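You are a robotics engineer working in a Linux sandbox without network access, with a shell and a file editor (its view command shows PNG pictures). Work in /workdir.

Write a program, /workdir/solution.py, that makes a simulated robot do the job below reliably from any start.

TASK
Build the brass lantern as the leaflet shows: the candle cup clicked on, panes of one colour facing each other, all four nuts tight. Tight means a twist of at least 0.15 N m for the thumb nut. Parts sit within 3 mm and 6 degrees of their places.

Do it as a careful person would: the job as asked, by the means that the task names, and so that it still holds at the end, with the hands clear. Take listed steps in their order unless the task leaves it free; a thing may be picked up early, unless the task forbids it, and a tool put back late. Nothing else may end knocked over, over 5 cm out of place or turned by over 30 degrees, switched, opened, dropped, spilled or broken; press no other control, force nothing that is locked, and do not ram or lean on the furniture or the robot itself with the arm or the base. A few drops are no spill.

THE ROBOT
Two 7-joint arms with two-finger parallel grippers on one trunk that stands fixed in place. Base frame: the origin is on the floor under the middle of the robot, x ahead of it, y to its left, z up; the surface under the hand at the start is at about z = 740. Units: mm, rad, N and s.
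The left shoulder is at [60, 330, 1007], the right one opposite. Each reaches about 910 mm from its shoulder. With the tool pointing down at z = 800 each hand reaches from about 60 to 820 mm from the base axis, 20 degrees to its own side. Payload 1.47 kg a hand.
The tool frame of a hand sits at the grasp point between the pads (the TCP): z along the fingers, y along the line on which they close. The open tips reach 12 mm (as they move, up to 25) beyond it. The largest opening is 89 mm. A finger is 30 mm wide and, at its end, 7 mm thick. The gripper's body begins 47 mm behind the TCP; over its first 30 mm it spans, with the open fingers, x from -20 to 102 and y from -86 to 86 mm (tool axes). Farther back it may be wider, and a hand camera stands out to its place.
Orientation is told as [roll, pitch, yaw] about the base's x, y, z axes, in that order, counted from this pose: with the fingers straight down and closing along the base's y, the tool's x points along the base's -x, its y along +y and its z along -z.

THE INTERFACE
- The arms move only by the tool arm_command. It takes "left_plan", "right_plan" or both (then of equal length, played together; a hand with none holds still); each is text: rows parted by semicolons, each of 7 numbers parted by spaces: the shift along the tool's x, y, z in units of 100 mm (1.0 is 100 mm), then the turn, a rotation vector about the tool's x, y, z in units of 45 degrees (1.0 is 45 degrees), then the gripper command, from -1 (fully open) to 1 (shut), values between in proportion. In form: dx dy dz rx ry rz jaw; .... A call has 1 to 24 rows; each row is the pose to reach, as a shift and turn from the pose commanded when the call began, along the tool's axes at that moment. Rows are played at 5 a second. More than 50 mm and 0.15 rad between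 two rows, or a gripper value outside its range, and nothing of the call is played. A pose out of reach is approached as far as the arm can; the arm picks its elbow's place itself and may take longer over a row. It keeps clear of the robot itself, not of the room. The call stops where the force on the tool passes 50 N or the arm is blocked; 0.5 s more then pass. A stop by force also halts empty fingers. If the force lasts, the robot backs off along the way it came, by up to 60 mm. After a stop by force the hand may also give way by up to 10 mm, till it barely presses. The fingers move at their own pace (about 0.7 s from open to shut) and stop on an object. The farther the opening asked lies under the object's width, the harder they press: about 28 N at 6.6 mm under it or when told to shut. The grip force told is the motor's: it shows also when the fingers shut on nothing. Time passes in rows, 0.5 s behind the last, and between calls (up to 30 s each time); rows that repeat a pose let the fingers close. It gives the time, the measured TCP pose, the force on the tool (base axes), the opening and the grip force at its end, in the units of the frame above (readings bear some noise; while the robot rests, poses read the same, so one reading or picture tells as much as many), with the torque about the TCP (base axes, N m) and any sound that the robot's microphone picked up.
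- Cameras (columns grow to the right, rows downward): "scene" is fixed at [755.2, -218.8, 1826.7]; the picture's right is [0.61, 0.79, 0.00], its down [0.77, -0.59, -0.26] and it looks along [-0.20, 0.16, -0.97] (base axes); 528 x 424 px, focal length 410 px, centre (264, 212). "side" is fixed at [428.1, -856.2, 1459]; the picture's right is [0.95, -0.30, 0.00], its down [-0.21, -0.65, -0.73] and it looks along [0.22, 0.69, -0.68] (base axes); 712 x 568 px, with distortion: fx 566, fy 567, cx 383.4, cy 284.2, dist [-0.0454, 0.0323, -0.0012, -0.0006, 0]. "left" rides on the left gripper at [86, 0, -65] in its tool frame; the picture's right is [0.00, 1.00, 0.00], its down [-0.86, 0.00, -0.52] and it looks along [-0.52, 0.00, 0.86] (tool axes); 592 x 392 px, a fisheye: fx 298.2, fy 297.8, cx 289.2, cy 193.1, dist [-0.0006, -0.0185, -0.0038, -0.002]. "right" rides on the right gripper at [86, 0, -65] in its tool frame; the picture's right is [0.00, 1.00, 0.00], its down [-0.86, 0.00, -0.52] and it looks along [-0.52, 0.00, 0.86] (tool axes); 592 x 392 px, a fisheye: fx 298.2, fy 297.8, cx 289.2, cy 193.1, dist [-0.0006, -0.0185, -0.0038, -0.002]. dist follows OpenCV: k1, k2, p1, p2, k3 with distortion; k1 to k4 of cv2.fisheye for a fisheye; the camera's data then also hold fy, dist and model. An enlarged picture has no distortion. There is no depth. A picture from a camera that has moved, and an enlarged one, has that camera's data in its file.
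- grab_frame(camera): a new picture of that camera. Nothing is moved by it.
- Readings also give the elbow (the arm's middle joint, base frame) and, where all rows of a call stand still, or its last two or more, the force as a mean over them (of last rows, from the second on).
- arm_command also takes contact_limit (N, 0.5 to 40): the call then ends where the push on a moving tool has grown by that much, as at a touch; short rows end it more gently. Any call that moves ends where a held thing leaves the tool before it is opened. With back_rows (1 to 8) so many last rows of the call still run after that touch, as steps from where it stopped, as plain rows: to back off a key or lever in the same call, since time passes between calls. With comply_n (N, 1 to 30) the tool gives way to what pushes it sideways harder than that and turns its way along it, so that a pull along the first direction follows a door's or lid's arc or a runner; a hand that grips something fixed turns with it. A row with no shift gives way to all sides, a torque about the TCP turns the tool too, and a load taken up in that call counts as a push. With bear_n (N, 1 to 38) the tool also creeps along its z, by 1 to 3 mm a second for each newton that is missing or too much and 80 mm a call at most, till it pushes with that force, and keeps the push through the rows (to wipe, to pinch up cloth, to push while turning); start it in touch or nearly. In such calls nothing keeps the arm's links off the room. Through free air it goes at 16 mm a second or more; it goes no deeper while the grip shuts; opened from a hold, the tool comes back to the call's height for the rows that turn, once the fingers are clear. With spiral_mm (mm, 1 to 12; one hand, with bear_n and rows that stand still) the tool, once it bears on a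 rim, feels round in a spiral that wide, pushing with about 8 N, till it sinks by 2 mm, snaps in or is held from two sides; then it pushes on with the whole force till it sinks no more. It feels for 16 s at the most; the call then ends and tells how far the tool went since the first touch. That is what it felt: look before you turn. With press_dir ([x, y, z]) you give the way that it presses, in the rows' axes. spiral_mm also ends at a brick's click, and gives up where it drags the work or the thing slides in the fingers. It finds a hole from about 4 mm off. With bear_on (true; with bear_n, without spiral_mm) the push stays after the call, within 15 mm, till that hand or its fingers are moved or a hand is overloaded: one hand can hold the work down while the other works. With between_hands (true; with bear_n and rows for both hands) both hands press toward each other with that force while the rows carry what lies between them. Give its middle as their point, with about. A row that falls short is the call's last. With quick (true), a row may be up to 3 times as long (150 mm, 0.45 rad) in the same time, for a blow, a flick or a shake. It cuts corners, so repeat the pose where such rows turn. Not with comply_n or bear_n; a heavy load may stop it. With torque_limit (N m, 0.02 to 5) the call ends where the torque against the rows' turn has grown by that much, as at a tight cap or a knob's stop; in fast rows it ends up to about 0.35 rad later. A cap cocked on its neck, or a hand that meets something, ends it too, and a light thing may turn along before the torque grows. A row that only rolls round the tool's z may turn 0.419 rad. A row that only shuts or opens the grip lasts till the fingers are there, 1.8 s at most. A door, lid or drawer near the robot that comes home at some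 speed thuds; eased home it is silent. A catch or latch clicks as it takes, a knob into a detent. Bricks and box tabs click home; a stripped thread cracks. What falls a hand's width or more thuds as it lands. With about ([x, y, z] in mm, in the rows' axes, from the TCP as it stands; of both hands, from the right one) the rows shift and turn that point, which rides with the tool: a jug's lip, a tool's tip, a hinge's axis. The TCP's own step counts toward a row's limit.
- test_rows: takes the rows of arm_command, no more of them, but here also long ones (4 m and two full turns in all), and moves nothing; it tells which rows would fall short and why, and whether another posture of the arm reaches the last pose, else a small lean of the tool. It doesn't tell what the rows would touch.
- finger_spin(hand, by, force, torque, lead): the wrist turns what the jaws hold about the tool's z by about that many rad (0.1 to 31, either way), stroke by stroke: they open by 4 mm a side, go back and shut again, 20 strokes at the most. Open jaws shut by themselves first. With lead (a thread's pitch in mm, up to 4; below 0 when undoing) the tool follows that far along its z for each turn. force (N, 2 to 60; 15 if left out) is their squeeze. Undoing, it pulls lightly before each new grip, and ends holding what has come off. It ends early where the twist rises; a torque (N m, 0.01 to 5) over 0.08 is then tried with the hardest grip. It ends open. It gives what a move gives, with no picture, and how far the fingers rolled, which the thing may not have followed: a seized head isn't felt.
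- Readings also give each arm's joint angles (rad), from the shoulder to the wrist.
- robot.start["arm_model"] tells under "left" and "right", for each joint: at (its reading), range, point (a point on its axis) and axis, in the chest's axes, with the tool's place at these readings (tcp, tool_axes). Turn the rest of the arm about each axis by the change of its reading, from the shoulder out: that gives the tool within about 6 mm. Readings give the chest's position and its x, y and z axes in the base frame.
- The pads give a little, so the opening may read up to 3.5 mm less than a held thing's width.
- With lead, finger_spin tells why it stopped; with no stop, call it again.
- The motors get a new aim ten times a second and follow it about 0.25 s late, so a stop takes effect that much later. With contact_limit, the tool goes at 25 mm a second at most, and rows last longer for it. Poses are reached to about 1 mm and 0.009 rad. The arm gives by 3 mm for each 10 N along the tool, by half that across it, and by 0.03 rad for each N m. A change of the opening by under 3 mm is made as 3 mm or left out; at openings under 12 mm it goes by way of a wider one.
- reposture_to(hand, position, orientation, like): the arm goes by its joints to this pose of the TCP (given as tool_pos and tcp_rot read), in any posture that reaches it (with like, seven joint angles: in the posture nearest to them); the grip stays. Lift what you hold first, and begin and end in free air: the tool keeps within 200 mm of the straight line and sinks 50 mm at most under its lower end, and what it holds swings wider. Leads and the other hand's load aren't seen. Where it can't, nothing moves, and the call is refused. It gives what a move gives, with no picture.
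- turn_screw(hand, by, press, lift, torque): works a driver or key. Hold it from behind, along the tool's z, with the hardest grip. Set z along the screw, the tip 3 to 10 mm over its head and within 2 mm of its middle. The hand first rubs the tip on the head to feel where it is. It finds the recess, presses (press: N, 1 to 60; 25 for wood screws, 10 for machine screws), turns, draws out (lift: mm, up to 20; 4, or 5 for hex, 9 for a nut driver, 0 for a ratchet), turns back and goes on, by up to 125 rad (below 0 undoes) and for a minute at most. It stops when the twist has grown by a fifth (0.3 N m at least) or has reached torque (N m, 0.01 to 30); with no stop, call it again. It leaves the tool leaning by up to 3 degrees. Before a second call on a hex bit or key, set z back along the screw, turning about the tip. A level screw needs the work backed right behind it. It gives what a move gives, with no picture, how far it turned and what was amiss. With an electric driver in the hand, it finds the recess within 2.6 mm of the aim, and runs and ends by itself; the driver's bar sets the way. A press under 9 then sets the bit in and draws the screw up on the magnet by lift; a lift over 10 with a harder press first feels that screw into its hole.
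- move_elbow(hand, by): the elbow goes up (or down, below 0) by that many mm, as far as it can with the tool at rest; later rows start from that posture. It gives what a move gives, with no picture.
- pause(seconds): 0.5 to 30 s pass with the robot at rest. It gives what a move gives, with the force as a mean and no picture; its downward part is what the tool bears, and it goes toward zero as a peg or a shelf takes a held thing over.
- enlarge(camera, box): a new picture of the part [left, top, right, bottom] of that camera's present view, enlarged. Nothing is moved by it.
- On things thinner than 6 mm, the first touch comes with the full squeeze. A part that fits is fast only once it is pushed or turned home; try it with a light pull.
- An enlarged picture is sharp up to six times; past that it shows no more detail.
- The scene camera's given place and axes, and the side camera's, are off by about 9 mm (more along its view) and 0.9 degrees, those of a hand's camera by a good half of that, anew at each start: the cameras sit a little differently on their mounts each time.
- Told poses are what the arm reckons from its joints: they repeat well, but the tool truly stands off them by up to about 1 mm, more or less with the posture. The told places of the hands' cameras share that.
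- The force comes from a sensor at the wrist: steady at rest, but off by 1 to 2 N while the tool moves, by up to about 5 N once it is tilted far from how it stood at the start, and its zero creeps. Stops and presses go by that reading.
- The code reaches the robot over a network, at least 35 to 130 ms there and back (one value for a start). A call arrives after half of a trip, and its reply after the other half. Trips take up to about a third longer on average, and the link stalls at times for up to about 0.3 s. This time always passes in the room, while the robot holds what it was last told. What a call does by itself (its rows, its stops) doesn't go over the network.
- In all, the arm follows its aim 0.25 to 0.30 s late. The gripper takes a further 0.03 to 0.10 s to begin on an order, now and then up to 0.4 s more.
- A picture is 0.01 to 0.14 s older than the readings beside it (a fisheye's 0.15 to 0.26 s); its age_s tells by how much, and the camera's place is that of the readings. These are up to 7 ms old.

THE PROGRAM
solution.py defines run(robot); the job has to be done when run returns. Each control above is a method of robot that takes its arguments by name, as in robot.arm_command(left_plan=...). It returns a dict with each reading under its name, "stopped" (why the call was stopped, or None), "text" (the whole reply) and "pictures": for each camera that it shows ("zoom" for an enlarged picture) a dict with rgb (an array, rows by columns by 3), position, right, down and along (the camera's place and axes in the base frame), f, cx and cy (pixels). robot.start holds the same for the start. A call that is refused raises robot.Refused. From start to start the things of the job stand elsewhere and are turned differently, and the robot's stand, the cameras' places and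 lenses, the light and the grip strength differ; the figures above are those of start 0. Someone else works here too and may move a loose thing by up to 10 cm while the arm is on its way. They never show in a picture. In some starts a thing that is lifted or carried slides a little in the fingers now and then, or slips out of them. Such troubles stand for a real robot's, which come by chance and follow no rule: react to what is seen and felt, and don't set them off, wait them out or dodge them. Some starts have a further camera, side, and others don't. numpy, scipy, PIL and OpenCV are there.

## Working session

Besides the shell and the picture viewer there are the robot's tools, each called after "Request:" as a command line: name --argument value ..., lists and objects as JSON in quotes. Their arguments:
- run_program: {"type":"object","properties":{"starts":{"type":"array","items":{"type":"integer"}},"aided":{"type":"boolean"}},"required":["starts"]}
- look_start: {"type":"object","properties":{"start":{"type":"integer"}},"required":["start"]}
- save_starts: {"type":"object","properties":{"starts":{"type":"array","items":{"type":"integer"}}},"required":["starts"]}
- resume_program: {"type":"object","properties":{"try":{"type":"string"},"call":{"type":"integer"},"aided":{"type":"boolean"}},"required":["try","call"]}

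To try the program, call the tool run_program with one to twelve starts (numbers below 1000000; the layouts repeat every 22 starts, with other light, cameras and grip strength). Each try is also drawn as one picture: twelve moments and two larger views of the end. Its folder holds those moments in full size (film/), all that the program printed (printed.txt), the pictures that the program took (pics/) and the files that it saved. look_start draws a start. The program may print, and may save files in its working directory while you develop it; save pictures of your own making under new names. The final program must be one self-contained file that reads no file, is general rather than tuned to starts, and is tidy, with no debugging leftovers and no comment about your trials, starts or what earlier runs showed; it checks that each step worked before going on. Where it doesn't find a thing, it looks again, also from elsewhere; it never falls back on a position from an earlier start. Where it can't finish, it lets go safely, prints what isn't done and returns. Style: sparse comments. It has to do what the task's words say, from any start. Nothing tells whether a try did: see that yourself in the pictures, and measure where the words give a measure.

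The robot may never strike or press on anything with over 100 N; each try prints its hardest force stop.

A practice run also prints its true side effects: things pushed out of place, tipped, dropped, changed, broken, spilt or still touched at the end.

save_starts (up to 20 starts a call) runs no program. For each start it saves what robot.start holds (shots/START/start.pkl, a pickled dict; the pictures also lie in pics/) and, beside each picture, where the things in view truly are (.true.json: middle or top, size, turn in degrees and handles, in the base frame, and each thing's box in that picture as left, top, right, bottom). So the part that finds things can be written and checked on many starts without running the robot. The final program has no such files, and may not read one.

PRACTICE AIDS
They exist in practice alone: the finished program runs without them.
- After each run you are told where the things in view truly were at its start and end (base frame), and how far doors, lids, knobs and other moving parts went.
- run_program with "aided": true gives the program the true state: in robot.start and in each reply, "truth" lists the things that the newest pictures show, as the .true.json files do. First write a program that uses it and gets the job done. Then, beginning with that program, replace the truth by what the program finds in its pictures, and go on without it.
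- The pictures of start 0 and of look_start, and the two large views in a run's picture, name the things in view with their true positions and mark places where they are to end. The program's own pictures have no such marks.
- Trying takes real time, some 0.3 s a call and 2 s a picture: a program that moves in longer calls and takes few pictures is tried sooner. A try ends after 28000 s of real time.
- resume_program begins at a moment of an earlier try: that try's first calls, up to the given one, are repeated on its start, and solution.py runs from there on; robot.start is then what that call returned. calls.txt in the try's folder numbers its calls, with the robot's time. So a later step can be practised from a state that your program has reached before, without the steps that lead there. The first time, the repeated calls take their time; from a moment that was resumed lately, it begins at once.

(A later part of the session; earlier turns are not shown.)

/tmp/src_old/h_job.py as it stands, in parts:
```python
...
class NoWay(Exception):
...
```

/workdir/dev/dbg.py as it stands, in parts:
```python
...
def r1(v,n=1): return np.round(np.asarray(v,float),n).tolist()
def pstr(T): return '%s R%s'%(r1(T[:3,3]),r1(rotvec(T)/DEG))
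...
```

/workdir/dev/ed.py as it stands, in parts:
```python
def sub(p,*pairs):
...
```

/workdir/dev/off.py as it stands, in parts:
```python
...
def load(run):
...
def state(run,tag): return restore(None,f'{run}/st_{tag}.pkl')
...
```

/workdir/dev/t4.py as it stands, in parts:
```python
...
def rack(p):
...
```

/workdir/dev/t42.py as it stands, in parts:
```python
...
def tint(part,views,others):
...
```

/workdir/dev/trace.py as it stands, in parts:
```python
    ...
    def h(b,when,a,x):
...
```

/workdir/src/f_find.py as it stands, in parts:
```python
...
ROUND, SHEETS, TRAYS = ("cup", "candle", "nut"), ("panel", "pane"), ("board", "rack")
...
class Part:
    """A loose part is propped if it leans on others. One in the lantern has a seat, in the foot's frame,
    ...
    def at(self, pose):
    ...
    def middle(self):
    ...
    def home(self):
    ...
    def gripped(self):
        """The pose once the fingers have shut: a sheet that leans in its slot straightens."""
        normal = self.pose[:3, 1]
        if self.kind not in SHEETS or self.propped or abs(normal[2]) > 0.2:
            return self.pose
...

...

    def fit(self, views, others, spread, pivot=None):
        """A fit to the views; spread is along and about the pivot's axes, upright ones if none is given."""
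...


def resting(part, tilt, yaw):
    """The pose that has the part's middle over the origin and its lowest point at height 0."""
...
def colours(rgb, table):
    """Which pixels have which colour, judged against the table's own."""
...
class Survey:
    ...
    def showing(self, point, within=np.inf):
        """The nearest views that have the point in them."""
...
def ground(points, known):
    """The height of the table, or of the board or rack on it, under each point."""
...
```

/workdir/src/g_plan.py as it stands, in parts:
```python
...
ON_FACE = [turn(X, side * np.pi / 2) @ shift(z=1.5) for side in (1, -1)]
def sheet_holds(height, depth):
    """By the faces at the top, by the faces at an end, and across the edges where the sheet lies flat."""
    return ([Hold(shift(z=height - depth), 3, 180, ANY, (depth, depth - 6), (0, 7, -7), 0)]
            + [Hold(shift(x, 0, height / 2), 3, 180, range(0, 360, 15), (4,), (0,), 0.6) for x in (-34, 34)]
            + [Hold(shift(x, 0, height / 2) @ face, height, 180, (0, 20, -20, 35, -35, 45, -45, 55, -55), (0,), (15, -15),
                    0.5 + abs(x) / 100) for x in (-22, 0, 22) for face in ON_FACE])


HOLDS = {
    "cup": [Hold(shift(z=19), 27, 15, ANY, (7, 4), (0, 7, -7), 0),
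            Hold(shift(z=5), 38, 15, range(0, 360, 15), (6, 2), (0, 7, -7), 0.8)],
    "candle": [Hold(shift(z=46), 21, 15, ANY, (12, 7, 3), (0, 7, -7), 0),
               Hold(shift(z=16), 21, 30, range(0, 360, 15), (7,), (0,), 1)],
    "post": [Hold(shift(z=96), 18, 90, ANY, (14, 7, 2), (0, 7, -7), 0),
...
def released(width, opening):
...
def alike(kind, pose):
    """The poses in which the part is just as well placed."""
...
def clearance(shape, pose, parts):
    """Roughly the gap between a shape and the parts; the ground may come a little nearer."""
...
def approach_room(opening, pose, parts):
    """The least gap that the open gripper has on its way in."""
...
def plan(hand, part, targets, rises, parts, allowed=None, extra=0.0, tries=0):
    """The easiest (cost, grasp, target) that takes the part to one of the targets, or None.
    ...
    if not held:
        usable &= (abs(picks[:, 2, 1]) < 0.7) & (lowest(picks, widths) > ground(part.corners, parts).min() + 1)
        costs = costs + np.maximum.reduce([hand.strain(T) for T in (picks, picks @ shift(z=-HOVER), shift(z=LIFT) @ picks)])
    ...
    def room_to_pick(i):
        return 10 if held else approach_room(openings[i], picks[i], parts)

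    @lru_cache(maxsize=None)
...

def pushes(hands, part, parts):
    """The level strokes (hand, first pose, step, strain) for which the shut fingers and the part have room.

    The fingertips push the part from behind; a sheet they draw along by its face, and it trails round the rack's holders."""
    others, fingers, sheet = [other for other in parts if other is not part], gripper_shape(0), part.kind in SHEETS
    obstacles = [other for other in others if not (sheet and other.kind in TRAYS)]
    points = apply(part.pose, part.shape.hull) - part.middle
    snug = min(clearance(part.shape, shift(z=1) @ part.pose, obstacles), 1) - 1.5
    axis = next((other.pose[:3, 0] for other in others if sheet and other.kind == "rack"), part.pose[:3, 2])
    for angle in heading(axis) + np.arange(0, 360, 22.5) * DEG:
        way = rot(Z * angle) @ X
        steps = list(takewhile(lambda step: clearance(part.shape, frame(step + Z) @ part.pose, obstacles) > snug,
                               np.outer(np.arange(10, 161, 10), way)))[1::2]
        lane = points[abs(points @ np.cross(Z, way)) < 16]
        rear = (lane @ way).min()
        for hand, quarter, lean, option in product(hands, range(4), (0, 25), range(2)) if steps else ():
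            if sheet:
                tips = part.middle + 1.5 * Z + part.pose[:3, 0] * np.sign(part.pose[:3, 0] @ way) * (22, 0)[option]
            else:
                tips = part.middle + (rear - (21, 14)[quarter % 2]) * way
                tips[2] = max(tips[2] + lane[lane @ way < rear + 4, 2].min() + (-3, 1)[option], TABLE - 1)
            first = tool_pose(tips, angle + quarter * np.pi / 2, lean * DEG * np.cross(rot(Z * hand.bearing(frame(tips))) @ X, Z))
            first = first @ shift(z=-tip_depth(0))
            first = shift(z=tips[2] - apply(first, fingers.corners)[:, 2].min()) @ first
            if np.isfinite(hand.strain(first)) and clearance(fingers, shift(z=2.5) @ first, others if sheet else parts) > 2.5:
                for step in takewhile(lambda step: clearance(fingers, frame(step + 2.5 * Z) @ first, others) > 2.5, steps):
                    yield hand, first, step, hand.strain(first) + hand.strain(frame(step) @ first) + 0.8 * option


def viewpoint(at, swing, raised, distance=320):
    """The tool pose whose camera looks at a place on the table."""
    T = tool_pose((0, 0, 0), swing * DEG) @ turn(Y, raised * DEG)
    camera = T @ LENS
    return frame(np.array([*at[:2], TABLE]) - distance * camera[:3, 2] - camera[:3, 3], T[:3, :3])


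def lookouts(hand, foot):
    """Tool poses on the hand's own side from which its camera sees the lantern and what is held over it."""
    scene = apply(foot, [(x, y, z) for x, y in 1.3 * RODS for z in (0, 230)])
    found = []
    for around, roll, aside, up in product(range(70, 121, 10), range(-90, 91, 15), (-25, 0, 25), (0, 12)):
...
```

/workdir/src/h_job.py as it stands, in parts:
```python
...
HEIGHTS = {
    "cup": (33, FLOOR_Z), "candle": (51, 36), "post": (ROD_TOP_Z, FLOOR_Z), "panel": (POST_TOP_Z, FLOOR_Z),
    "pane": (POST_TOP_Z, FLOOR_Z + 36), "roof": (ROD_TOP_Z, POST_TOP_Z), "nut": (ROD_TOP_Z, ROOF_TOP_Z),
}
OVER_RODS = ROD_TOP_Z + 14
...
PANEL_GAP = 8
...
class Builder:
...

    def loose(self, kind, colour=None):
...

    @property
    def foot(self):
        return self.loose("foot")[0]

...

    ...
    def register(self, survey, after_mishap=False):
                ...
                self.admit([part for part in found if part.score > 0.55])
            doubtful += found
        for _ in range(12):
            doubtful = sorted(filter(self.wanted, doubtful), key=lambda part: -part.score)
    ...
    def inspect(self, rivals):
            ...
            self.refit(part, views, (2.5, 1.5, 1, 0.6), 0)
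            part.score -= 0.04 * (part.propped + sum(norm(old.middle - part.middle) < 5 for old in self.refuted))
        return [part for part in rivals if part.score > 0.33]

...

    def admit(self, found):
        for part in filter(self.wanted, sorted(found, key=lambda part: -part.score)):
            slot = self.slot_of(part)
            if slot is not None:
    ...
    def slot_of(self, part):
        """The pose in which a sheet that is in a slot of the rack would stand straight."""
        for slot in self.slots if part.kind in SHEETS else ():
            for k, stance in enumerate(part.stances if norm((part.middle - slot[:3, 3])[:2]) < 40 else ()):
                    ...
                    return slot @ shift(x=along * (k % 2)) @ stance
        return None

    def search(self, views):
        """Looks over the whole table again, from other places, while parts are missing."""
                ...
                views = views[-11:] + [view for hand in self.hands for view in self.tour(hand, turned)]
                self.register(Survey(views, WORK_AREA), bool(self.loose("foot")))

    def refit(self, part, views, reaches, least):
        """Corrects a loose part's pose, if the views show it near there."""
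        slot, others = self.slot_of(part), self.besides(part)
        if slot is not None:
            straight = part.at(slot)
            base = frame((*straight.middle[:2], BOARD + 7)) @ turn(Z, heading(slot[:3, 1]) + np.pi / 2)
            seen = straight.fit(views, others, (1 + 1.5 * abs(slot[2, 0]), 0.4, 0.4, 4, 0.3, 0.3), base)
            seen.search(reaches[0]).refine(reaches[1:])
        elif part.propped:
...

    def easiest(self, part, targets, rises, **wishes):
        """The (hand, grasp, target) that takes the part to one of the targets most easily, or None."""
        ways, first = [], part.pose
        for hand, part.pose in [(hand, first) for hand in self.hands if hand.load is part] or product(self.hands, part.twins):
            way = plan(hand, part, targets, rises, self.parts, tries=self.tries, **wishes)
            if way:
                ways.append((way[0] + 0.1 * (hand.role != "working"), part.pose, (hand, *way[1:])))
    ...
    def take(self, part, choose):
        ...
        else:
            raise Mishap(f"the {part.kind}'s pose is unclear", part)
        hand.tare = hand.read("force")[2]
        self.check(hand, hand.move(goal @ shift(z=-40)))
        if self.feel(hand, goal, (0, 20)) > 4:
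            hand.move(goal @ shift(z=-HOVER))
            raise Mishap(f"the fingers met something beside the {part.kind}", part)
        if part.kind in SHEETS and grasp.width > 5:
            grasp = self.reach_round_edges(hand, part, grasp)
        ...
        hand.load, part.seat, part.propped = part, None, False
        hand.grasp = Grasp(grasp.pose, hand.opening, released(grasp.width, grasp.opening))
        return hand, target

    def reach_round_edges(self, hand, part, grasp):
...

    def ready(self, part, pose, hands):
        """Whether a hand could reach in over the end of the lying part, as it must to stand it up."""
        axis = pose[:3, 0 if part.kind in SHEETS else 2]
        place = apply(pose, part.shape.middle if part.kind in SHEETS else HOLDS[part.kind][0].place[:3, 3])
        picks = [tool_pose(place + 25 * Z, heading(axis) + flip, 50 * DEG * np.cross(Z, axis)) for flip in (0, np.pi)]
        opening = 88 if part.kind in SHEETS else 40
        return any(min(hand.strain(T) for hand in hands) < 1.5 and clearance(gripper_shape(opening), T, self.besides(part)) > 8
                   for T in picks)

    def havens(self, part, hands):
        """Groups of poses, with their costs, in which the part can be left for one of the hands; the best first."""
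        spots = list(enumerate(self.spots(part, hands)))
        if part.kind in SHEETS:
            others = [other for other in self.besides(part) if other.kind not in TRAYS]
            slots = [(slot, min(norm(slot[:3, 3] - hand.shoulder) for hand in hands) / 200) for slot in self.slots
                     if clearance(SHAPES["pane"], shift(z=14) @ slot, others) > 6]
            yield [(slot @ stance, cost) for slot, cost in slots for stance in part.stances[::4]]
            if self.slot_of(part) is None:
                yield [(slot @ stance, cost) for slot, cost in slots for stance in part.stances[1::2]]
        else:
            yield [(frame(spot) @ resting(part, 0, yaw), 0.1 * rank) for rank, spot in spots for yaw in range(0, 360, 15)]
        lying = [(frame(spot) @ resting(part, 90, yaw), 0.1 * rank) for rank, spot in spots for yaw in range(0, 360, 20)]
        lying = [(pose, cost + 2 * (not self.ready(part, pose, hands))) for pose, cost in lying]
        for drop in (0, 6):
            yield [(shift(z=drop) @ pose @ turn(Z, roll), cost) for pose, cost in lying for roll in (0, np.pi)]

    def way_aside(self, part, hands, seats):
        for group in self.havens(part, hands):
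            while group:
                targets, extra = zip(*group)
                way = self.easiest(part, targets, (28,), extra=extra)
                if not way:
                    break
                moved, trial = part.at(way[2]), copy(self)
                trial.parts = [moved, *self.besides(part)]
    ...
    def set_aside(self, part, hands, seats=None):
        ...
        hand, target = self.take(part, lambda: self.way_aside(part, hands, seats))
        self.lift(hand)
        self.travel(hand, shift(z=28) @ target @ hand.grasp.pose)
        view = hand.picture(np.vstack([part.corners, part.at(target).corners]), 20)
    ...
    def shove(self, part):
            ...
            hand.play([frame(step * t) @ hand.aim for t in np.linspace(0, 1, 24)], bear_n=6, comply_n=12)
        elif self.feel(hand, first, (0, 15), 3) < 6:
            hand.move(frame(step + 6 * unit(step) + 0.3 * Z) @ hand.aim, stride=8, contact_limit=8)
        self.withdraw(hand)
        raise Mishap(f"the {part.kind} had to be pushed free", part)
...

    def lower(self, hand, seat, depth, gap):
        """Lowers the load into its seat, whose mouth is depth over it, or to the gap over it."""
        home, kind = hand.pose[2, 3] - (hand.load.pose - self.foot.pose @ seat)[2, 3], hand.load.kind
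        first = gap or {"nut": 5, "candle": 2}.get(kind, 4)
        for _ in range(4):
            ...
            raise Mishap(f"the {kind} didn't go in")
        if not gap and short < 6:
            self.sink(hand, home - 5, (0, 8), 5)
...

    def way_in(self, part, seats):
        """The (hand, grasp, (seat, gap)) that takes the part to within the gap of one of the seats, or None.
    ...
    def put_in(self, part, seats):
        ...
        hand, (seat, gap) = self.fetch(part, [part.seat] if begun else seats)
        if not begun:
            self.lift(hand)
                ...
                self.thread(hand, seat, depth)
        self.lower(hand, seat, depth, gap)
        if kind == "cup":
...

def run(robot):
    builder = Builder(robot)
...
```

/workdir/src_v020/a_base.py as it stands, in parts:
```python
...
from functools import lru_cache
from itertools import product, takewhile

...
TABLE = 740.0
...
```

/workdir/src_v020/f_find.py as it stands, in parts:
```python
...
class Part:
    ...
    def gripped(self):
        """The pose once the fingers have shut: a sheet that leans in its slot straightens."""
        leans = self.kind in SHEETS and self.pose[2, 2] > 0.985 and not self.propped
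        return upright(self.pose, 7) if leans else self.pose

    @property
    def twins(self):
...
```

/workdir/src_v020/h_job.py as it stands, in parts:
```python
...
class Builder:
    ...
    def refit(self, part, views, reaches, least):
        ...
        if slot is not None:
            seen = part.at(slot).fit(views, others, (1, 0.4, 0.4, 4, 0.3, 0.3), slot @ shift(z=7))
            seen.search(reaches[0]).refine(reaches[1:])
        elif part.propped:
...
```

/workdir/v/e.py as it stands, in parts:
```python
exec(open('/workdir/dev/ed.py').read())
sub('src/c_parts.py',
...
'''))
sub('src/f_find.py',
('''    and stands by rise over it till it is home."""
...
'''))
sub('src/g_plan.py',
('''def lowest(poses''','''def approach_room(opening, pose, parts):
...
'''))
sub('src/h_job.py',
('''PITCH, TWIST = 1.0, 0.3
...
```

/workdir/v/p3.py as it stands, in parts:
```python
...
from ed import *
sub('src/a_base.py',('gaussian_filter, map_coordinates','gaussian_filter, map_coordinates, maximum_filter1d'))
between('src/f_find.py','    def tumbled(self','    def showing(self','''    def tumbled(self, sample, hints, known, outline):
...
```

```bash
cd /workdir; cp -r src src_v022; cat > dev/p1.py <<'E'
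exec(open('/workdir/dev/ed.py').read())
between('src/f_find.py','        normal = self.pose[:3, 1]\n','    @property\n    def twins','''        leans = self.kind in SHEETS and self.pose[2, 2] > 0.985 and not self.propped
        return upright(self.pose, 7) if leans else self.pose

''')
sub('src/f_find.py',('''    def fit(self, views, others, spread, pivot=None):''','''    def tint(self, views, others):
        """The share of the part's rim that has its colour in the views."""
        shares = []
        for view in views:
            points = Edges(view, self.shape, self.pose, [(part.shape, part.pose) for part in others]).points
            if len(points) > 5:
                rgb = lookup(view.image(0), view.project(points + 2.5 * unit(self.middle - points)))
                shares += list(colours(rgb, view.table)[self.colour])
        return np.mean(shares or [0])

    def fit(self, views, others, spread, pivot=None):'''))
sub('src/g_plan.py',
('''height, 180, (0, 20, -20, 35, -35, 45, -45, 55, -55), (0,), (15, -15),
                    0.5 + abs(x) / 100) for x in (-22, 0, 22) for face in ON_FACE])''','''height, 180, (20, -20, 32, -32), (0,), (15, -15), 0.5 + abs(x) / 100)
               for x in (-35, -22, 0, 22, 35) for face in ON_FACE])'''),
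('''and across the edges where the sheet lies flat."""''','''and with the pads' corners across the edges where it lies flat."""'''),
('abs(picks[:, 2, 1]) < 0.7','abs(picks[:, 2, 1]) < 0.8'),
('''        return 10 if held else approach_room(openings[i], picks[i], parts)
''','''        room = 10 if held else approach_room(openings[i], picks[i], parts)
        return room if held or room < 2.5 or clearance(gripper_shape(round(widths[i])), picks[i], others) > 1.5 else 0
'''))
between('src/g_plan.py','def pushes(','def viewpoint','''def pushes(hands, part, parts):
    """The level pushes (hand, first pose, step, strain) for which the shut fingers and the part have room.

    Along the rack's lanes its holders only guide the part."""
    others, fingers = [other for other in parts if other is not part], gripper_shape(0)
    points = apply(part.pose, part.shape.hull) - part.middle
    axis = heading(part.pose[:3, 0 if part.kind in SHEETS else 2])
    ways = [(rot(Z * (axis + angle * DEG)) @ X, others) for angle in np.arange(0, 360, 22.5)]
    ways += [(sign * rack.pose[:3, 1], [other for other in others if other is not rack]) for rack in others for sign in (1, -1)
             if rack.kind == "rack" and ground([part.middle], [rack]) > TABLE]
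    for way, obstacles in ways:
        way = unit(way * [1, 1, 0])
        snug = min(clearance(part.shape, shift(z=1) @ part.pose, obstacles), 1) - 1.5
        steps = list(takewhile(lambda step: clearance(part.shape, frame(step + Z) @ part.pose, obstacles) > snug,
                               np.outer(np.arange(10, 161, 10), way)))[1::2]
        lane = points[abs(points @ np.cross(Z, way)) < 16]
        rear = (lane @ way).min()
        for hand, quarter, lean, depth in product(hands, range(4), (0, 25), (-3, 1)) if steps else ():
            tips = part.middle + (rear - (21, 14)[quarter % 2]) * way
            tips[2] = max(tips[2] + lane[lane @ way < rear + 4, 2].min() + depth, ground([tips], parts)[0] - 1)
            first = tool_pose(tips, heading(way) + quarter * np.pi / 2,
                              lean * DEG * np.cross(rot(Z * hand.bearing(frame(tips))) @ X, Z)) @ shift(z=-tip_depth(0))
            first = shift(z=tips[2] - apply(first, fingers.corners)[:, 2].min()) @ first
            if np.isfinite(hand.strain(first)) and clearance(fingers, shift(z=2.5) @ first, parts) > 2.5:
                for step in takewhile(lambda step: clearance(fingers, frame(step + 2.5 * Z) @ first, others) > 2.5, steps):
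                    yield hand, first, step, hand.strain(first) + hand.strain(frame(step) @ first) + 0.2 * depth


def meetings(giver, taker, site):
    """Tool poses for a hand that holds a sheet, which turn one of its long edges to the other hand; the best first."""
    part, poses, offers = giver.load, [], []
    places = np.array([(site[0] + x, site[1] + y, TABLE + z) for x in (0, 60, 120) for y in range(-180, 181, 45)
                       for z in range(90, 251, 40)])
    for flip in (np.eye(4), inv(part.pose) @ part.flipped):
        grasp = inv(flip) @ giver.grasp.pose
        up, across = unit(Z - grasp[:3, 2]), unit(-Z - grasp[:3, 2]) * giver.side
        for yaw, tilt in product((0, 20, -20), (0, 10, -10)):
            R = rot(Z * yaw * DEG) @ rot(X * tilt * DEG) @ np.array([np.cross(across, up), across, up])
            sheets = np.array([frame(place, R) @ frame(-part.shape.middle) for place in places])
            poses.append(sheets @ grasp)
            offers.append([sheets @ tool_pose(2.5 * part.shape.middle, swing) for swing in (0, np.pi)])
    costs = giver.strain(np.array(poses)) + taker.strain(np.array(offers)).min(1)
    costs += (places[:, 2] - TABLE) / 150 + np.maximum(170 - norm(places[:, :2] - site, axis=1), 0) / 60
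    return np.vstack(poses)[np.argsort(costs, axis=None)[:np.isfinite(costs).sum()]]


''')
between('src/h_job.py','        for slot in self.slots if part.kind in SHEETS else ():','        return None\n\n    def search','''        for slot, pose in product(self.slots, part.twins) if part.kind in SHEETS else ():
            offset = inv(slot) @ pose
            if norm(offset[:3, 3] * [1, 1.6, 1]) < 9 and abs(offset[0, 0]) > 0.98 and offset[2, 2] > 0.97:
                return slot @ turn(Z, np.pi * (offset[0, 0] < 0))
''')
between('src/h_job.py','            straight = part.at(slot)','            seen.search(reaches[0])','''            seen = part.at(slot).fit(views, others, (1, 0.4, 0.4, 4, 0.3, 0.3), slot @ shift(z=7))
''')
sub('src/h_job.py',
('''            doubtful += found
''','''            doubtful += [part for part in found if part.tint(survey.showing(part.middle), self.parts) > 0.25]
'''),
('''            part.score -= 0.04 * (part.propped''','''            part.score *= np.interp(part.tint(views, self.parts), (0.1, 0.6), (0, 1))
            part.score -= 0.04 * (part.propped'''),
('''if part.score > 0.33]''','''if part.score > 0.35]'''),
('''    def admit(self, found):
        for part in filter(self.wanted, sorted(found, key=lambda part: -part.score)):''','''    def admit(self, found):
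        """Takes in the surest sightings; the cup looks like a nut, but no nut like the cup."""
        for part in filter(self.wanted, sorted(found, key=lambda part: 0.1 * (part.kind == "nut") - part.score)):'''),
('''bool(self.loose("foot")))
''','''bool(self.loose("foot")))
        if self.missing():
            self.refuted = []
'''),
('''    def easiest(self, part, targets, rises, **wishes):
        """The (hand, grasp, target) that takes the part to one of the targets most easily, or None."""
        ways, first = [], part.pose
        for hand, part.pose in [(hand, first) for hand in self.hands if hand.load is part] or product(self.hands, part.twins):
            way = plan(hand, part, targets, rises, self.parts, tries=self.tries, **wishes)
''','''    def easiest(self, part, targets, rises, by=None, obstacles=None, **wishes):
        """The (hand, grasp, target) that takes the part to one of the targets most easily, or None."""
        ways, first, by = [], part.pose, by or self.hands
        for hand, part.pose in [(hand, first) for hand in self.hands if hand.load is part] or product(by, part.twins):
            way = hand in by and plan(hand, part, targets, rises, obstacles or self.parts, tries=self.tries, **wishes)
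'''),
('''            raise Mishap(f"the {part.kind}'s pose is unclear", part)
        hand.tare = hand.read("force")[2]
''','''            raise Mishap(f"the {part.kind}'s pose is unclear", part)
        self.close_in(hand, part, grasp)
        return hand, target

    def close_in(self, hand, part, grasp):
        goal, hand.tare = part.gripped @ grasp.pose, hand.read("force")[2]
'''),
('''released(grasp.width, grasp.opening))
        return hand, target
''','''released(grasp.width, grasp.opening))
'''))
between('src/h_job.py','    def ready(','        self.lift(hand)\n        self.travel(hand, shift(z=28)','''    def ready(self, part, pose, hands):
        """Whether a hand could reach in over the end of the lying part, as it must to stand it up."""
        axis = pose[:3, 0 if part.kind in SHEETS else 2]
        place = apply(pose, part.shape.middle if part.kind in SHEETS else HOLDS[part.kind][0].place[:3, 3])
        lean, opening = (20, 88) if part.kind in SHEETS else (50, 40)
        picks = [tool_pose(place + 25 * Z, heading(axis) + flip, lean * DEG * np.cross(Z, axis)) for flip in (0, np.pi)]
        return any(min(hand.strain(T) for hand in hands) < 1.5 and clearance(gripper_shape(opening), T, self.besides(part)) > 8
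                   for T in picks)

    def havens(self, part, hands):
        """Groups of poses, with their costs, in which the part can be left for one of the hands; the best first.

        A sheet that lies flat comes to a hand by way of the other one."""
        if part.kind in SHEETS:
            others = [other for other in self.besides(part) if other.kind not in TRAYS]
            yield [(pose, min(norm(slot[:3, 3] - hand.shoulder) for hand in hands) / 200) for slot in self.slots
                   if clearance(SHAPES["pane"], shift(z=14) @ slot, others) > 6 for pose in alike(part.kind, slot)]
            hands = [self.other(hand) for hand in hands]
        spots = list(enumerate(self.spots(part, hands)))
        if part.kind not in SHEETS:
            yield [(frame(spot) @ resting(part, 0, yaw), 0.1 * rank) for rank, spot in spots for yaw in range(0, 360, 15)]
        lying = [(frame(spot) @ resting(part, 90, yaw), 0.1 * rank) for rank, spot in spots for yaw in range(0, 360, 20)]
        lying = [(pose, cost + 2 * (not self.ready(part, pose, hands))) for pose, cost in lying]
        for drop in (0, 6):
            yield [(shift(z=drop) @ pose @ turn(Z, roll), cost) for pose, cost in lying for roll in (0, np.pi)]

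    def way_aside(self, part, hands, **wishes):
        groups = (zip(*group) for group in self.havens(part, hands) if group)
        return next(filter(None, (self.easiest(part, targets, (28,), extra=costs, **wishes) for targets, costs in groups)), None)

    def set_aside(self, part, hands):
        """Leaves the part where one of the hands can take it anew."""
        hand, target = self.take(part, lambda: self.way_aside(part, hands))
''')
sub('src/h_job.py',
('''        if part.kind in SHEETS:
            self.feel(hand, shift(z=-6) @ first, (5, 14), 3)
            hand.play([frame(step * t) @ hand.aim for t in np.linspace(0, 1, 24)], bear_n=6, comply_n=12)
        elif self.feel(hand, first, (0, 15), 3) < 6:
            hand.move(frame(step + 6 * unit(step) + 0.3 * Z) @ hand.aim, stride=8, contact_limit=8)
''','''        if self.feel(hand, first, (0, 15), 3) < 6:
            hand.move(frame(0.6 * Z) @ hand.aim, frame(step + 6 * unit(step) + 0.6 * Z) @ hand.aim, stride=10, contact_limit=3)
'''))
between('src/h_job.py','    def way_in(','        if not begun:','''    def way_in(self, part, seats, **wishes):
        """The (hand, grasp, seat) that takes the part into one of the seats, or None."""
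        gap = PANEL_GAP * (part.kind == "panel")
        base = self.foot.pose @ shift(z=gap)
        way = self.easiest(part, [base @ seat for seat in seats], (OVER_RODS - seats[0][2, 3] - gap,),
                           allowed=from_above if part.kind == "nut" else lambda poses: poses[:, 2, 2] < -0.7, **wishes)
        return way and (way[0], way[1], inv(base) @ way[2])

    def offer(self, giver, tool, seats):
        """The giver's load at that tool pose, and the grasp by which the other hand could take it to a seat."""
        sheet = giver.load.at(tool @ giver.in_hand)
        fingers = Part("hand", None, tool, gripper_shape(round(giver.grasp.width + 8)))
        way = self.way_in(sheet, seats, by=[self.other(giver)], obstacles=[sheet, fingers, *self.besides(giver.load)])
        return way and (sheet.pose, way[1])

    def hand_over(self, part, seats, takers):
        """Takes a sheet by an end and passes it to the other hand, which grips it by a long edge."""
        giver, _ = self.take(part, lambda: self.way_aside(part, takers, by=[self.other(hand) for hand in takers], allowed=by_an_end))
        self.lift(giver)
        taker = self.other(giver)
        free = (T for T in meetings(giver, taker, self.foot.pose[:2, 3]) if self.room(giver, T) > 25)
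        meeting = next((T for T in islice(free, 0, 120, 6) if self.offer(giver, T, seats)), None)
        if meeting is None:
            raise NoWay(f"the hands can't meet over the {part.kind}")
        self.travel(giver, meeting)
        self.sight_load([giver.picture(part.corners, 20)], giver)
        offer = self.offer(giver, giver.pose, seats)
        if not offer:
            raise NoWay(f"the {part.kind} has shifted in the fingers")
        pose, grasp = offer
        taker.width = grasp.opening
        self.travel(taker, pose @ grasp.pose @ shift(z=-75), "taking")
        self.check(giver)
        part.pose, taker.role = pose, "working"
        self.close_in(taker, part, grasp)
        giver.load = None
        giver.grip(giver.grasp.width + 8)
        self.check(giver, giver.move(giver.aim @ shift(z=-50)))

    def fetch(self, part, seats):
        """Takes the part by a grasp that lets it go into its seat, after a change of grasp if need be."""
        for _ in range(3):
            try:
                return self.take(part, lambda: self.way_in(part, seats))
            except NoWay:
                if part.seat is not None:
                    raise
            top = self.foot.pose @ tool_pose((*seats[0][:2, 3], OVER_RODS + 2 * part.shape.middle[2] + 10), 0)
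            hands = sorted(self.hands, key=lambda hand: -hand.posture(top)[0])
            hands = hands if hands[1].posture(top)[0] > 15 else hands[:1]
            if part.kind in SHEETS:
                with suppress(NoWay):
                    self.hand_over(part, seats, hands)
                    continue
            self.set_aside(part, hands)
        return self.take(part, lambda: self.way_in(part, seats))

    def put_in(self, part, seats):
        """Takes the part into its seat as far as one grasp allows; tells whether it is home."""
        kind, depth = part.kind, HEIGHTS[part.kind][0] - seats[0][2, 3]
        begun = part.seat is not None
        hand, seat = self.fetch(part, [part.seat] if begun else seats)
''')
sub('src/h_job.py',('self.lower(hand, seat, depth, gap)','self.lower(hand, seat, depth)'),
('''    def lower(self, hand, seat, depth, gap):
        """Lowers the load into its seat, whose mouth is depth over it, or to the gap over it."""''','''    def lower(self, hand, seat, depth):
        """Lowers the load into its seat, whose mouth is depth over it."""'''),
('''        first = gap or {"nut": 5, "candle": 2}.get(kind, 4)''','''        first = {"panel": PANEL_GAP, "nut": 5, "candle": 2}.get(kind, 4)'''),
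('''        if not gap and short < 6:''','''        if kind != "panel" and short < 6:'''),
('''def run(robot):''','''def by_an_end(poses):
    return abs(poses[:, 0] @ (0, 0, 20, 1)) > 18


def run(robot):'''))
sub('src/a_base.py',('import product, takewhile','import islice, product, takewhile'))
E
python3 dev/p1.py && dev/build.sh e5; cat dev/t37.py | head -40; cat dev/t34.py
```

```text
2367 solution.py
exec(open('/workdir/dev/off.py').read())
# on-end sheets in each free slot: which way into the lantern?
for run in sys.argv[1:]:
  for k in (6,7,8,9,10,13):
    try: b=state(run,'fit%d'%k)
    except FileNotFoundError: continue
    for p in b.built: p.fast=True
    b.tries=0; b.search=lambda v:None; part=b.candidates()[0]
    if part.kind not in SHEETS: continue
    step=next(s for s in b.due if s.colour==part.colour); seats=seats_of(step); res=[]; t0=time.time()
    others=[o for o in b.besides(part) if o.kind not in TRAYS]
    for slot in b.slots:
        if clearance(SHAPES["pane"], shift(z=14) @ slot, others) > 6:
            part.pose=slot@part.stances[1]; assert b.slot_of(part) is not None
            w=b.way_in(part,seats)
            res.append('X' if not w else '%s g%d %.0f/%.0f'%(w[0].name[0],w[2][1],*(np.arccos(-(T@w[1].pose)[2,2])/DEG for T in(part.pose,np.eye(4)))))
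    print(run[9:],k,part.kind,res,'%.0fs'%(time.time()-t0),flush=True)
exec(open('/workdir/dev/off.py').read())
for run in sys.argv[1:]:
    out=[]
    for k in range(19):
        try: b=state(run,'fit%d'%k)
        except FileNotFoundError: continue
        for p in b.built:
            if p.kind=='nut': p.rise=0
            p.fast=True
        if not b.undone: continue
        b.tries=0; b.search=lambda v:None; res=[]
        for part in b.candidates()[:4]:
            if part.seat is not None: continue
            step=next(s for s in b.due if s.colour==part.colour); seats=seats_of(step); gap=PANEL_GAP*(part.kind=='panel'); base=b.foot.pose@shift(z=gap)
            ways=[plan(h,part,[base@s for s in seats],(OVER_RODS-seats[0][2,3]-gap,),b.parts,allowed=from_above if part.kind=='nut' else lambda poses:poses[:,2,2]<-0.7) for h in b.hands]
            c=min([w[0] for w in ways if w],default=None)
            if c is None and part.kind=='nut':
                for g in filter(None,b.havens(part,b.hands)):
                    ws=[plan(h,part,[a for a,_ in g],(28,),b.parts,extra=[c for _,c in g]) for h in b.hands]
                    c=min([w[0] for w in ws if w],default=None); res.append('h'); break
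            res.append('X' if c is None else '%.1f'%c)
            if c is not None: break
        out.append(step.kind[:4]+':'+'/'.join(res))
    print(run,' '.join(out),flush=True)
```

```bash
cd /workdir; python3 - <<'E'
exec(open('/workdir/dev/ed.py').read())
sub('src/g_plan.py',('for yaw, tilt in product((0, 20, -20), (0, 10, -10)):','for yaw, tilt in product((0, 20, -20), (0, 10, -10)) if abs(grasp[2, 2]) < 0.9 else ():'),
('''    costs = giver.strain(np.array(poses))''','''    if not poses:
        return []
    costs = giver.strain(np.array(poses))'''))
E
cat > dev/t43.py <<'E'
exec(open('/workdir/dev/off.py').read())
rng=np.random.default_rng(1)
def hands_for(b,part,seats):
    top = b.foot.pose @ tool_pose((*seats[0][:2, 3], OVER_RODS + 2 * part.shape.middle[2] + 10), 0)
    hands = sorted(b.hands, key=lambda hand: -hand.posture(top)[0])
    return hands if hands[1].posture(top)[0] > 15 else hands[:1]
for run in sys.argv[1:]:
  for k in (6,9,11,13):
    try: b=state(run,'fit%d'%k)
    except FileNotFoundError: continue
    for p in b.built: p.fast=True
    b.tries=0; b.search=lambda v:None; part=b.candidates()[0]
    if part.kind not in SHEETS: continue
    step=next(s for s in b.due if s.colour==part.colour); seats=seats_of(step)
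    for rep in range(2):
        for _ in range(200):
            pl=np.array([rng.uniform(520,760),rng.uniform(60,420),0]); T=resting(part,90,rng.uniform(0,180))
            for z in (740,749,763):
                part.pose=shift(*pl[:2],z)@T
                if sunk(part,b.parts)<0.1 and clearance(part.shape,shift(z=0.5)@part.pose,b.besides(part))>1: break
            else: continue
            break
        t0=time.time(); hs=hands_for(b,part,seats)
        w=b.way_aside(part,hs,by=[b.other(h) for h in hs],allowed=by_an_end); t1=time.time()
        s='%s %d %s %s takers %s'%(run[9:],k,part.kind,r1(part.middle,0),''.join(h.name[0] for h in hs))
        if not w:
            w=b.way_aside(part,hs); t2=time.time(); n=len(list(pushes(b.hands,part,b.parts)))
            print(s,'no end grasp %.0fs; other'%(t1-t0),bool(w),'%.0fs pushes'%(t2-t1),n,'%.0fs'%(time.time()-t2),flush=True); continue
        g=w[0]; g.load,g.grasp=part,w[1]; tk=b.other(g)
        ms=meetings(g,tk,b.foot.pose[:2,3]); free=(T for T in ms if b.room(g,T)>25); n=0; o=None
        for T in islice(free,0,120,6):
            n+=1; o=b.offer(g,T,seats)
            if o: break
        if o:
            G=o[0]@o[1].pose
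            print(s,g.name[0],pstr(w[1].pose),'try',n,r1(T[:3,3]-b.foot.pose[:3,3],0),'strain %.2f %.2f'%(g.strain(T),tk.strain(G)),pstr(o[1].pose),o[1].opening,'%.0f+%.0fs'%(t1-t0,time.time()-t1),flush=True)
        else: print(s,g.name[0],pstr(w[1].pose),'NO MEETING',len(ms),n,flush=True)
        g.load=None
E
(timeout 560 python3 dev/t43.py 019_start22 019_start23 019_start24 019_start26 > v/a.txt 2>&1 &  timeout 560 python3 dev/t43.py 019_start35 019_start36 019_start39 020_start47 020_start48 > v/b.txt 2>&1; wait); cat v/a.txt v/b.txt | sed 's/, /,/g; s/\.0//g'
```

```text
22 6 panel [643,402,742] takers rl l [-27.8,29.5,18] R[89,-15.7,-15.7] try 1 [90,159,142] strain 0.62 0.58 [1.4,0,42.5] R[179.8,0,-7.9] 13 0+0s
22 6 panel [719,207,764] takers rl no end grasp 1s; other False 1s pushes 127 1s
22 9 panel [599,344,764] takers lr l [27.8,29.5,18] R[89,15.7,15.7] try 1 [156,148,102] strain 0.62 0.58 [-1.4,0,42.5] R[179.8,0,7.9] 13 0+0s
22 9 panel [629,108,764] takers lr l [27.8,-29.5,18] R[20.5,116.4,116.4] try 1 [84,148,102] strain 0.62 0.66 [-1.4,0,42.5] R[0,175,-0] 13 0+0s
22 11 pane [569,154,764] takers rl l [29.9,-23.6,36] R[20.5,116.4,116.4] try 1 [84,143,98] strain 0.62 0.62 [-1.1,0,72.5] R[0,175,-0] 19 0+0s
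22 11 pane [587,235,764] takers rl l [42.9,-23.6,36] R[20.5,116.4,116.4] try 1 [72,140,95] strain 0.62 0.62 [-1.6,0,78.5] R[0,175,-0] 33 0+0s
22 13 pane [751,321,764] takers r l [-29.9,-23.6,36] R[-89,-15.7,15.7] try 1 [89,200,98] strain 0.62 0.55 [2.2,0,72.4] R[179.3,0,-15.7] 19 0+0s
22 13 pane [586,118,764] takers r l [-27.1,-23.6,36] R[20.5,116.4,116.4] NO MEETING 949 20
23 6 panel [644,102,750] takers lr l [29.2,-29.5,18] R[20.5,-116.4,-116.4] NO MEETING 1064 20
23 6 panel [727,376,750] takers lr l [27.8,-29.5,18] R[20.5,116.4,116.4] try 1 [-38,177,104] strain 0.37 0.88 [-1.4,0,42.5] R[0,175,-0] 13 0+0s
23 9 panel [751,114,764] takers lr l [-27.8,-29.5,18] R[-89,-15.7,15.7] try 1 [90,159,102] strain 0.62 0.58 [1.4,0,42.5] R[179.8,0,-7.9] 13 0+0s
23 9 panel [735,212,764] takers lr l [-27.8,-29.5,18] R[20.5,-116.4,-116.4] try 1 [156,148,102] strain 0.62 0.58 [1.4,-0,42.5] R[-0,-175,-0] 13 0+0s
23 11 pane [526,302,764] takers lr l [29.9,-23.6,36] R[20.5,116.4,116.4] try 1 [89,155,98] strain 0.62 0.55 [-2.2,0,72.4] R[0,170,-0] 19 0+0s
23 11 pane [579,337,764] takers lr l [-29.9,23.6,36] R[89,-15.7,-15.7] try 1 [89,155,98] strain 0.62 0.55 [2.2,0,72.4] R[179.3,0,-15.7] 19 0+0s
23 13 pane [720,83,750] takers rl l [-29.9,-23.6,36] R[20.5,-116.4,-116.4] try 1 [156,143,98] strain 0.62 0.55 [2.2,-0,72.4] R[-0,-170,-0] 19 0+0s
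23 13 pane [559,195,764] takers rl l [-29.9,23.6,36] R[89,-15.7,-15.7] try 1 [84,143,98] strain 0.62 0.74 [1.1,0,72.5] R[179.8,0,-7.9] 19 0+0s
24 6 panel [686,124,742] takers lr l [-27.8,29.5,18] R[89,-15.7,-15.7] try 2 [-36,193,143] strain 0.62 0.58 [1.4,0,42.5] R[179.8,0,-7.9] 13 1+1s
24 6 panel [521,154,750] takers lr l [27.8,-29.5,18] R[20.5,116.4,116.4] try 2 [-36,193,143] strain 0.62 0.58 [-1.4,0,42.5] R[0,175,-0] 13 0+1s
24 9 panel [694,295,750] takers rl no end grasp 1s; other False 1s pushes 21 0s
24 9 panel [728,288,764] takers rl l [-27.8,29.5,18] R[-20.5,-116.4,116.4] try 1 [96,193,102] strain 0.62 0.58 [1.4,-0,42.5] R[-0,-175,-0] 13 0+0s
24 11 pane [602,256,764] takers lr l [29.9,23.6,36] R[89,15.7,15.7] try 2 [37,177,97] strain 0.93 0.50 [-6.3,0,70.9] R[0,150,-0] 33 0+0s
24 11 pane [759,148,750] takers lr l [-27.1,-23.6,36] R[-89,15.7,-15.7] try 12 [51,207,192] strain 0.62 1.16 [12.4,0,67.4] R[173.9,0,-46.6] 33 1+5s
24 13 pane [538,153,764] takers rl l [29.9,-23.6,36] R[20.5,116.4,116.4] try 1 [89,155,98] strain 0.62 0.55 [-2.2,0,72.4] R[0,170,-0] 19 1+0s
24 13 pane [687,106,742] takers rl l [-29.9,23.6,36] R[89,-15.7,-15.7] try 1 [89,155,98] strain 0.62 0.55 [2.2,0,72.4] R[179.3,0,-15.7] 19 1+0s
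26 6 panel [661,362,742] takers rl l [27.8,29.5,18] R[-20.5,116.4,-116.4] try 1 [90,159,142] strain 0.62 0.58 [-1.4,0,42.5] R[0,175,-0] 13 0+0s
26 6 panel [546,133,764] takers rl l [-40.8,29.5,18] R[89,-15.7,-15.7] try 4 [18,206,179] strain 0.62 0.58 [1.9,0,48.5] R[179.8,0,-7.9] 33 0+3s
26 9 panel [753,339,742] takers rl l [29.2,29.5,18] R[-20.5,-116.4,116.4] NO MEETING 1035 20
26 9 panel [637,137,764] takers rl l [-40.8,29.5,18] R[89,-15.7,-15.7] try 1 [72,145,99] strain 0.62 0.59 [1.9,0,48.5] R[179.8,0,-7.9] 33 0+0s
26 11 pane [641,343,750] takers rl l [29.9,-23.6,36] R[20.5,116.4,116.4] try 1 [84,143,97] strain 0.62 0.58 [-1.1,0,72.5] R[0,175,-0] 19 0+0s
26 11 pane [723,105,764] takers rl l [-29.9,23.6,36] R[-20.5,-116.4,116.4] try 2 [36,188,137] strain 0.62 0.57 [2.2,-0,72.4] R[-0,-170,-0] 19 0+0s
26 13 pane [565,201,764] takers r l [-29.9,23.6,36] R[89,-15.7,-15.7] try 1 [84,188,97] strain 0.62 0.68 [1.1,0,72.5] R[179.8,0,-7.9] 19 0+0s
26 13 pane [722,200,764] takers r l [-29.9,23.6,36] R[-20.5,-116.4,116.4] try 1 [91,200,97] strain 0.67 0.53 [4.3,-0,71.8] R[-0,-160,-0] 33 0+0s
35 6 panel [643,402,764] takers lr l [27.8,-29.5,18] R[-89,15.7,-15.7] try 2 [98,180,142] strain 0.62 0.85 [-1.4,0,42.5] R[179.8,0,7.9] 13 1+1s
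35 6 panel [719,207,764] takers lr no end grasp 1s; other False 1s pushes 158 1s
35 9 panel [527,331,764] takers lr no end grasp 1s; other False 1s pushes 41 0s
35 9 panel [569,154,764] takers lr l [27.8,-29.5,18] R[20.5,116.4,116.4] try 1 [90,159,102] strain 0.62 0.58 [-1.4,0,42.5] R[0,175,-0] 13 0+0s
35 11 pane [587,235,764] takers lr l [29.9,23.6,36] R[-20.5,116.4,-116.4] try 1 [89,155,98] strain 0.62 0.55 [-2.2,0,72.4] R[0,170,-0] 19 0+0s
35 11 pane [644,102,750] takers lr no end grasp 1s; other True 1s pushes 16 0s
35 13 pane [706,281,764] takers rl l [-29.9,-23.6,36] R[20.5,-116.4,-116.4] try 3 [36,188,138] strain 0.62 0.55 [2.2,-0,72.4] R[-0,-170,-0] 19 0+1s
35 13 pane [530,250,764] takers rl l [29.9,-23.6,36] R[20.5,116.4,116.4] try 1 [89,155,98] strain 0.62 0.55 [-2.2,0,72.4] R[0,170,-0] 19 0+0s
36 6 panel [727,376,750] takers lr l [27.8,-29.5,18] R[20.5,116.4,116.4] try 3 [-38,177,144] strain 0.37 0.88 [-1.4,0,42.5] R[0,175,-0] 13 0+1s
36 6 panel [718,379,750] takers lr l [29.2,29.5,18] R[89,-15.7,-15.7] NO MEETING 997 20
36 9 panel [720,83,750] takers lr l [-27.8,-29.5,18] R[20.5,-116.4,-116.4] try 2 [30,204,142] strain 0.64 0.58 [1.4,-0,42.5] R[-0,-175,-0] 13 0+1s
36 9 panel [559,195,764] takers lr l [-27.8,29.5,18] R[89,-15.7,-15.7] try 4 [24,195,140] strain 0.93 0.41 [1.4,0,42.5] R[179.8,0,-7.9] 13 0+2s
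36 11 pane [686,124,764] takers lr l [-29.9,23.6,36] R[89,-15.7,-15.7] try 1 [84,143,98] strain 0.62 0.73 [1.1,0,72.5] R[179.8,0,-7.9] 19 0+0s
36 11 pane [521,154,764] takers lr l [29.9,-23.6,36] R[20.5,116.4,116.4] try 1 [84,143,98] strain 0.62 0.73 [-1.1,0,72.5] R[0,175,-0] 19 0+0s
36 13 pane [545,288,764] takers rl l [-29.9,23.6,36] R[89,-15.7,-15.7] try 1 [84,143,98] strain 0.62 0.73 [1.1,0,72.5] R[179.8,0,-7.9] 19 0+0s
36 13 pane [694,295,764] takers rl l [-29.9,23.6,36] R[89,-15.7,-15.7] try 1 [84,143,98] strain 0.62 0.73 [1.1,0,72.5] R[179.8,0,-7.9] 19 0+0s
39 6 panel [759,148,750] takers lr l [27.8,29.5,18] R[89,15.7,15.7] try 2 [156,103,104] strain 0.62 0.58 [-1.9,0,48.5] R[179.8,0,7.9] 13 0+1s
39 6 panel [538,153,742] takers lr no end grasp 2s; other True 1s pushes 104 1s
39 9 panel [687,106,742] takers lr l [27.8,-29.5,18] R[-89,15.7,-15.7] try 1 [96,193,102] strain 0.62 0.58 [-1.4,0,42.5] R[179.8,0,7.9] 13 1+0s
39 9 panel [608,221,764] takers lr l [-27.8,-29.5,18] R[-89,-15.7,15.7] try 4 [90,159,142] strain 0.62 0.58 [1.4,0,42.5] R[179.8,0,-7.9] 13 1+1s
39 11 pane [595,173,764] takers lr l [-29.9,23.6,36] R[89,-15.7,-15.7] try 1 [89,155,98] strain 0.62 0.55 [2.2,0,72.4] R[179.3,0,-15.7] 19 1+0s
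39 11 pane [702,275,764] takers lr l [-29.9,23.6,36] R[-20.5,-116.4,116.4] try 2 [97,176,98] strain 0.62 0.93 [1.1,-0,72.5] R[-0,-175,-0] 13 0+1s
39 13 pane [686,240,764] takers lr l [29.9,23.6,36] R[89,15.7,15.7] try 3 [89,200,98] strain 0.89 0.61 [-1.1,0,72.5] R[0,175,-0] 19 1+1s
39 13 pane [637,137,742] takers lr no end grasp 1s; other True 1s pushes 85 1s
47 6 panel [723,105,742] takers lr l [-27.8,29.5,18] R[-20.5,-116.4,116.4] try 3 [156,145,144] strain 0.37 0.90 [1.4,-0,42.5] R[-0,-175,-0] 13 0+1s
47 6 panel [737,66,742] takers lr l [27.8,-29.5,18] R[-89,15.7,-15.7] try 3 [156,145,144] strain 0.37 0.90 [-1.4,0,42.5] R[179.8,0,7.9] 13 0+1s
47 9 panel [760,154,750] takers lr l [-27.8,29.5,18] R[-20.5,-116.4,116.4] try 2 [99,182,100] strain 0.93 0.43 [1.4,-0,42.5] R[-0,-175,-0] 13 0+1s
47 9 panel [627,194,750] takers lr l [-27.8,29.5,18] R[89,-15.7,-15.7] try 1 [90,159,102] strain 0.62 0.58 [1.4,0,42.5] R[179.8,0,-7.9] 13 1+0s
47 11 pane [613,345,764] takers lr l [27.1,-23.6,36] R[-89,-15.7,15.7] NO MEETING 996 20
47 11 pane [589,342,764] takers lr l [-29.9,-23.6,36] R[-89,-15.7,15.7] try 1 [89,155,98] strain 0.62 0.55 [2.2,0,72.4] R[179.3,0,-15.7] 19 0+0s
47 13 pane [538,407,764] takers rl l [-29.9,23.6,36] R[89,-15.7,-15.7] try 1 [89,155,98] strain 0.62 0.58 [1.1,0,72.5] R[179.8,0,-7.9] 19 0+0s
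47 13 pane [706,251,764] takers rl l [-29.9,23.6,36] R[-20.5,-116.4,116.4] try 2 [97,177,97] strain 0.93 0.54 [2.2,-0,72.4] R[-0,-170,-0] 19 0+1s
48 6 panel [528,127,764] takers rl l [27.8,-29.5,18] R[20.5,116.4,116.4] try 1 [90,159,142] strain 0.62 0.58 [-1.4,0,42.5] R[0,175,-0] 13 0+0s
48 6 panel [531,123,764] takers rl l [-27.8,29.5,18] R[89,-15.7,-15.7] try 1 [90,159,142] strain 0.62 0.58 [1.4,0,42.5] R[179.8,0,-7.9] 13 0+0s
48 9 panel [749,347,742] takers rl l [-27.8,29.5,18] R[-20.5,-116.4,116.4] try 2 [30,204,142] strain 0.67 0.58 [1.4,-0,42.5] R[-0,-175,-0] 13 0+1s
48 9 panel [723,398,742] takers rl l [27.8,29.5,18] R[89,15.7,15.7] try 2 [30,204,142] strain 0.67 0.58 [-1.4,0,42.5] R[179.8,0,7.9] 13 0+1s
48 11 pane [548,190,764] takers rl l [-29.9,23.6,36] R[89,-15.7,-15.7] try 1 [-36,188,97] strain 0.63 0.53 [4.3,0,71.8] R[177.3,0,-31.3] 33 0+0s
48 11 pane [589,95,764] takers rl l [29.9,-23.6,36] R[20.5,116.4,116.4] try 1 [-36,188,97] strain 0.63 0.53 [-4.3,0,71.8] R[0,160,-0] 33 0+0s
48 13 pane [676,278,764] takers r l [-29.9,23.6,36] R[89,-15.7,-15.7] try 1 [84,188,97] strain 0.62 0.68 [1.1,0,72.5] R[179.8,0,-7.9] 19 0+0s
48 13 pane [623,307,764] takers r l [-29.9,23.6,36] R[89,-15.7,-15.7] try 1 [84,188,97] strain 0.62 0.68 [1.1,0,72.5] R[179.8,0,-7.9] 19 0+0s
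```

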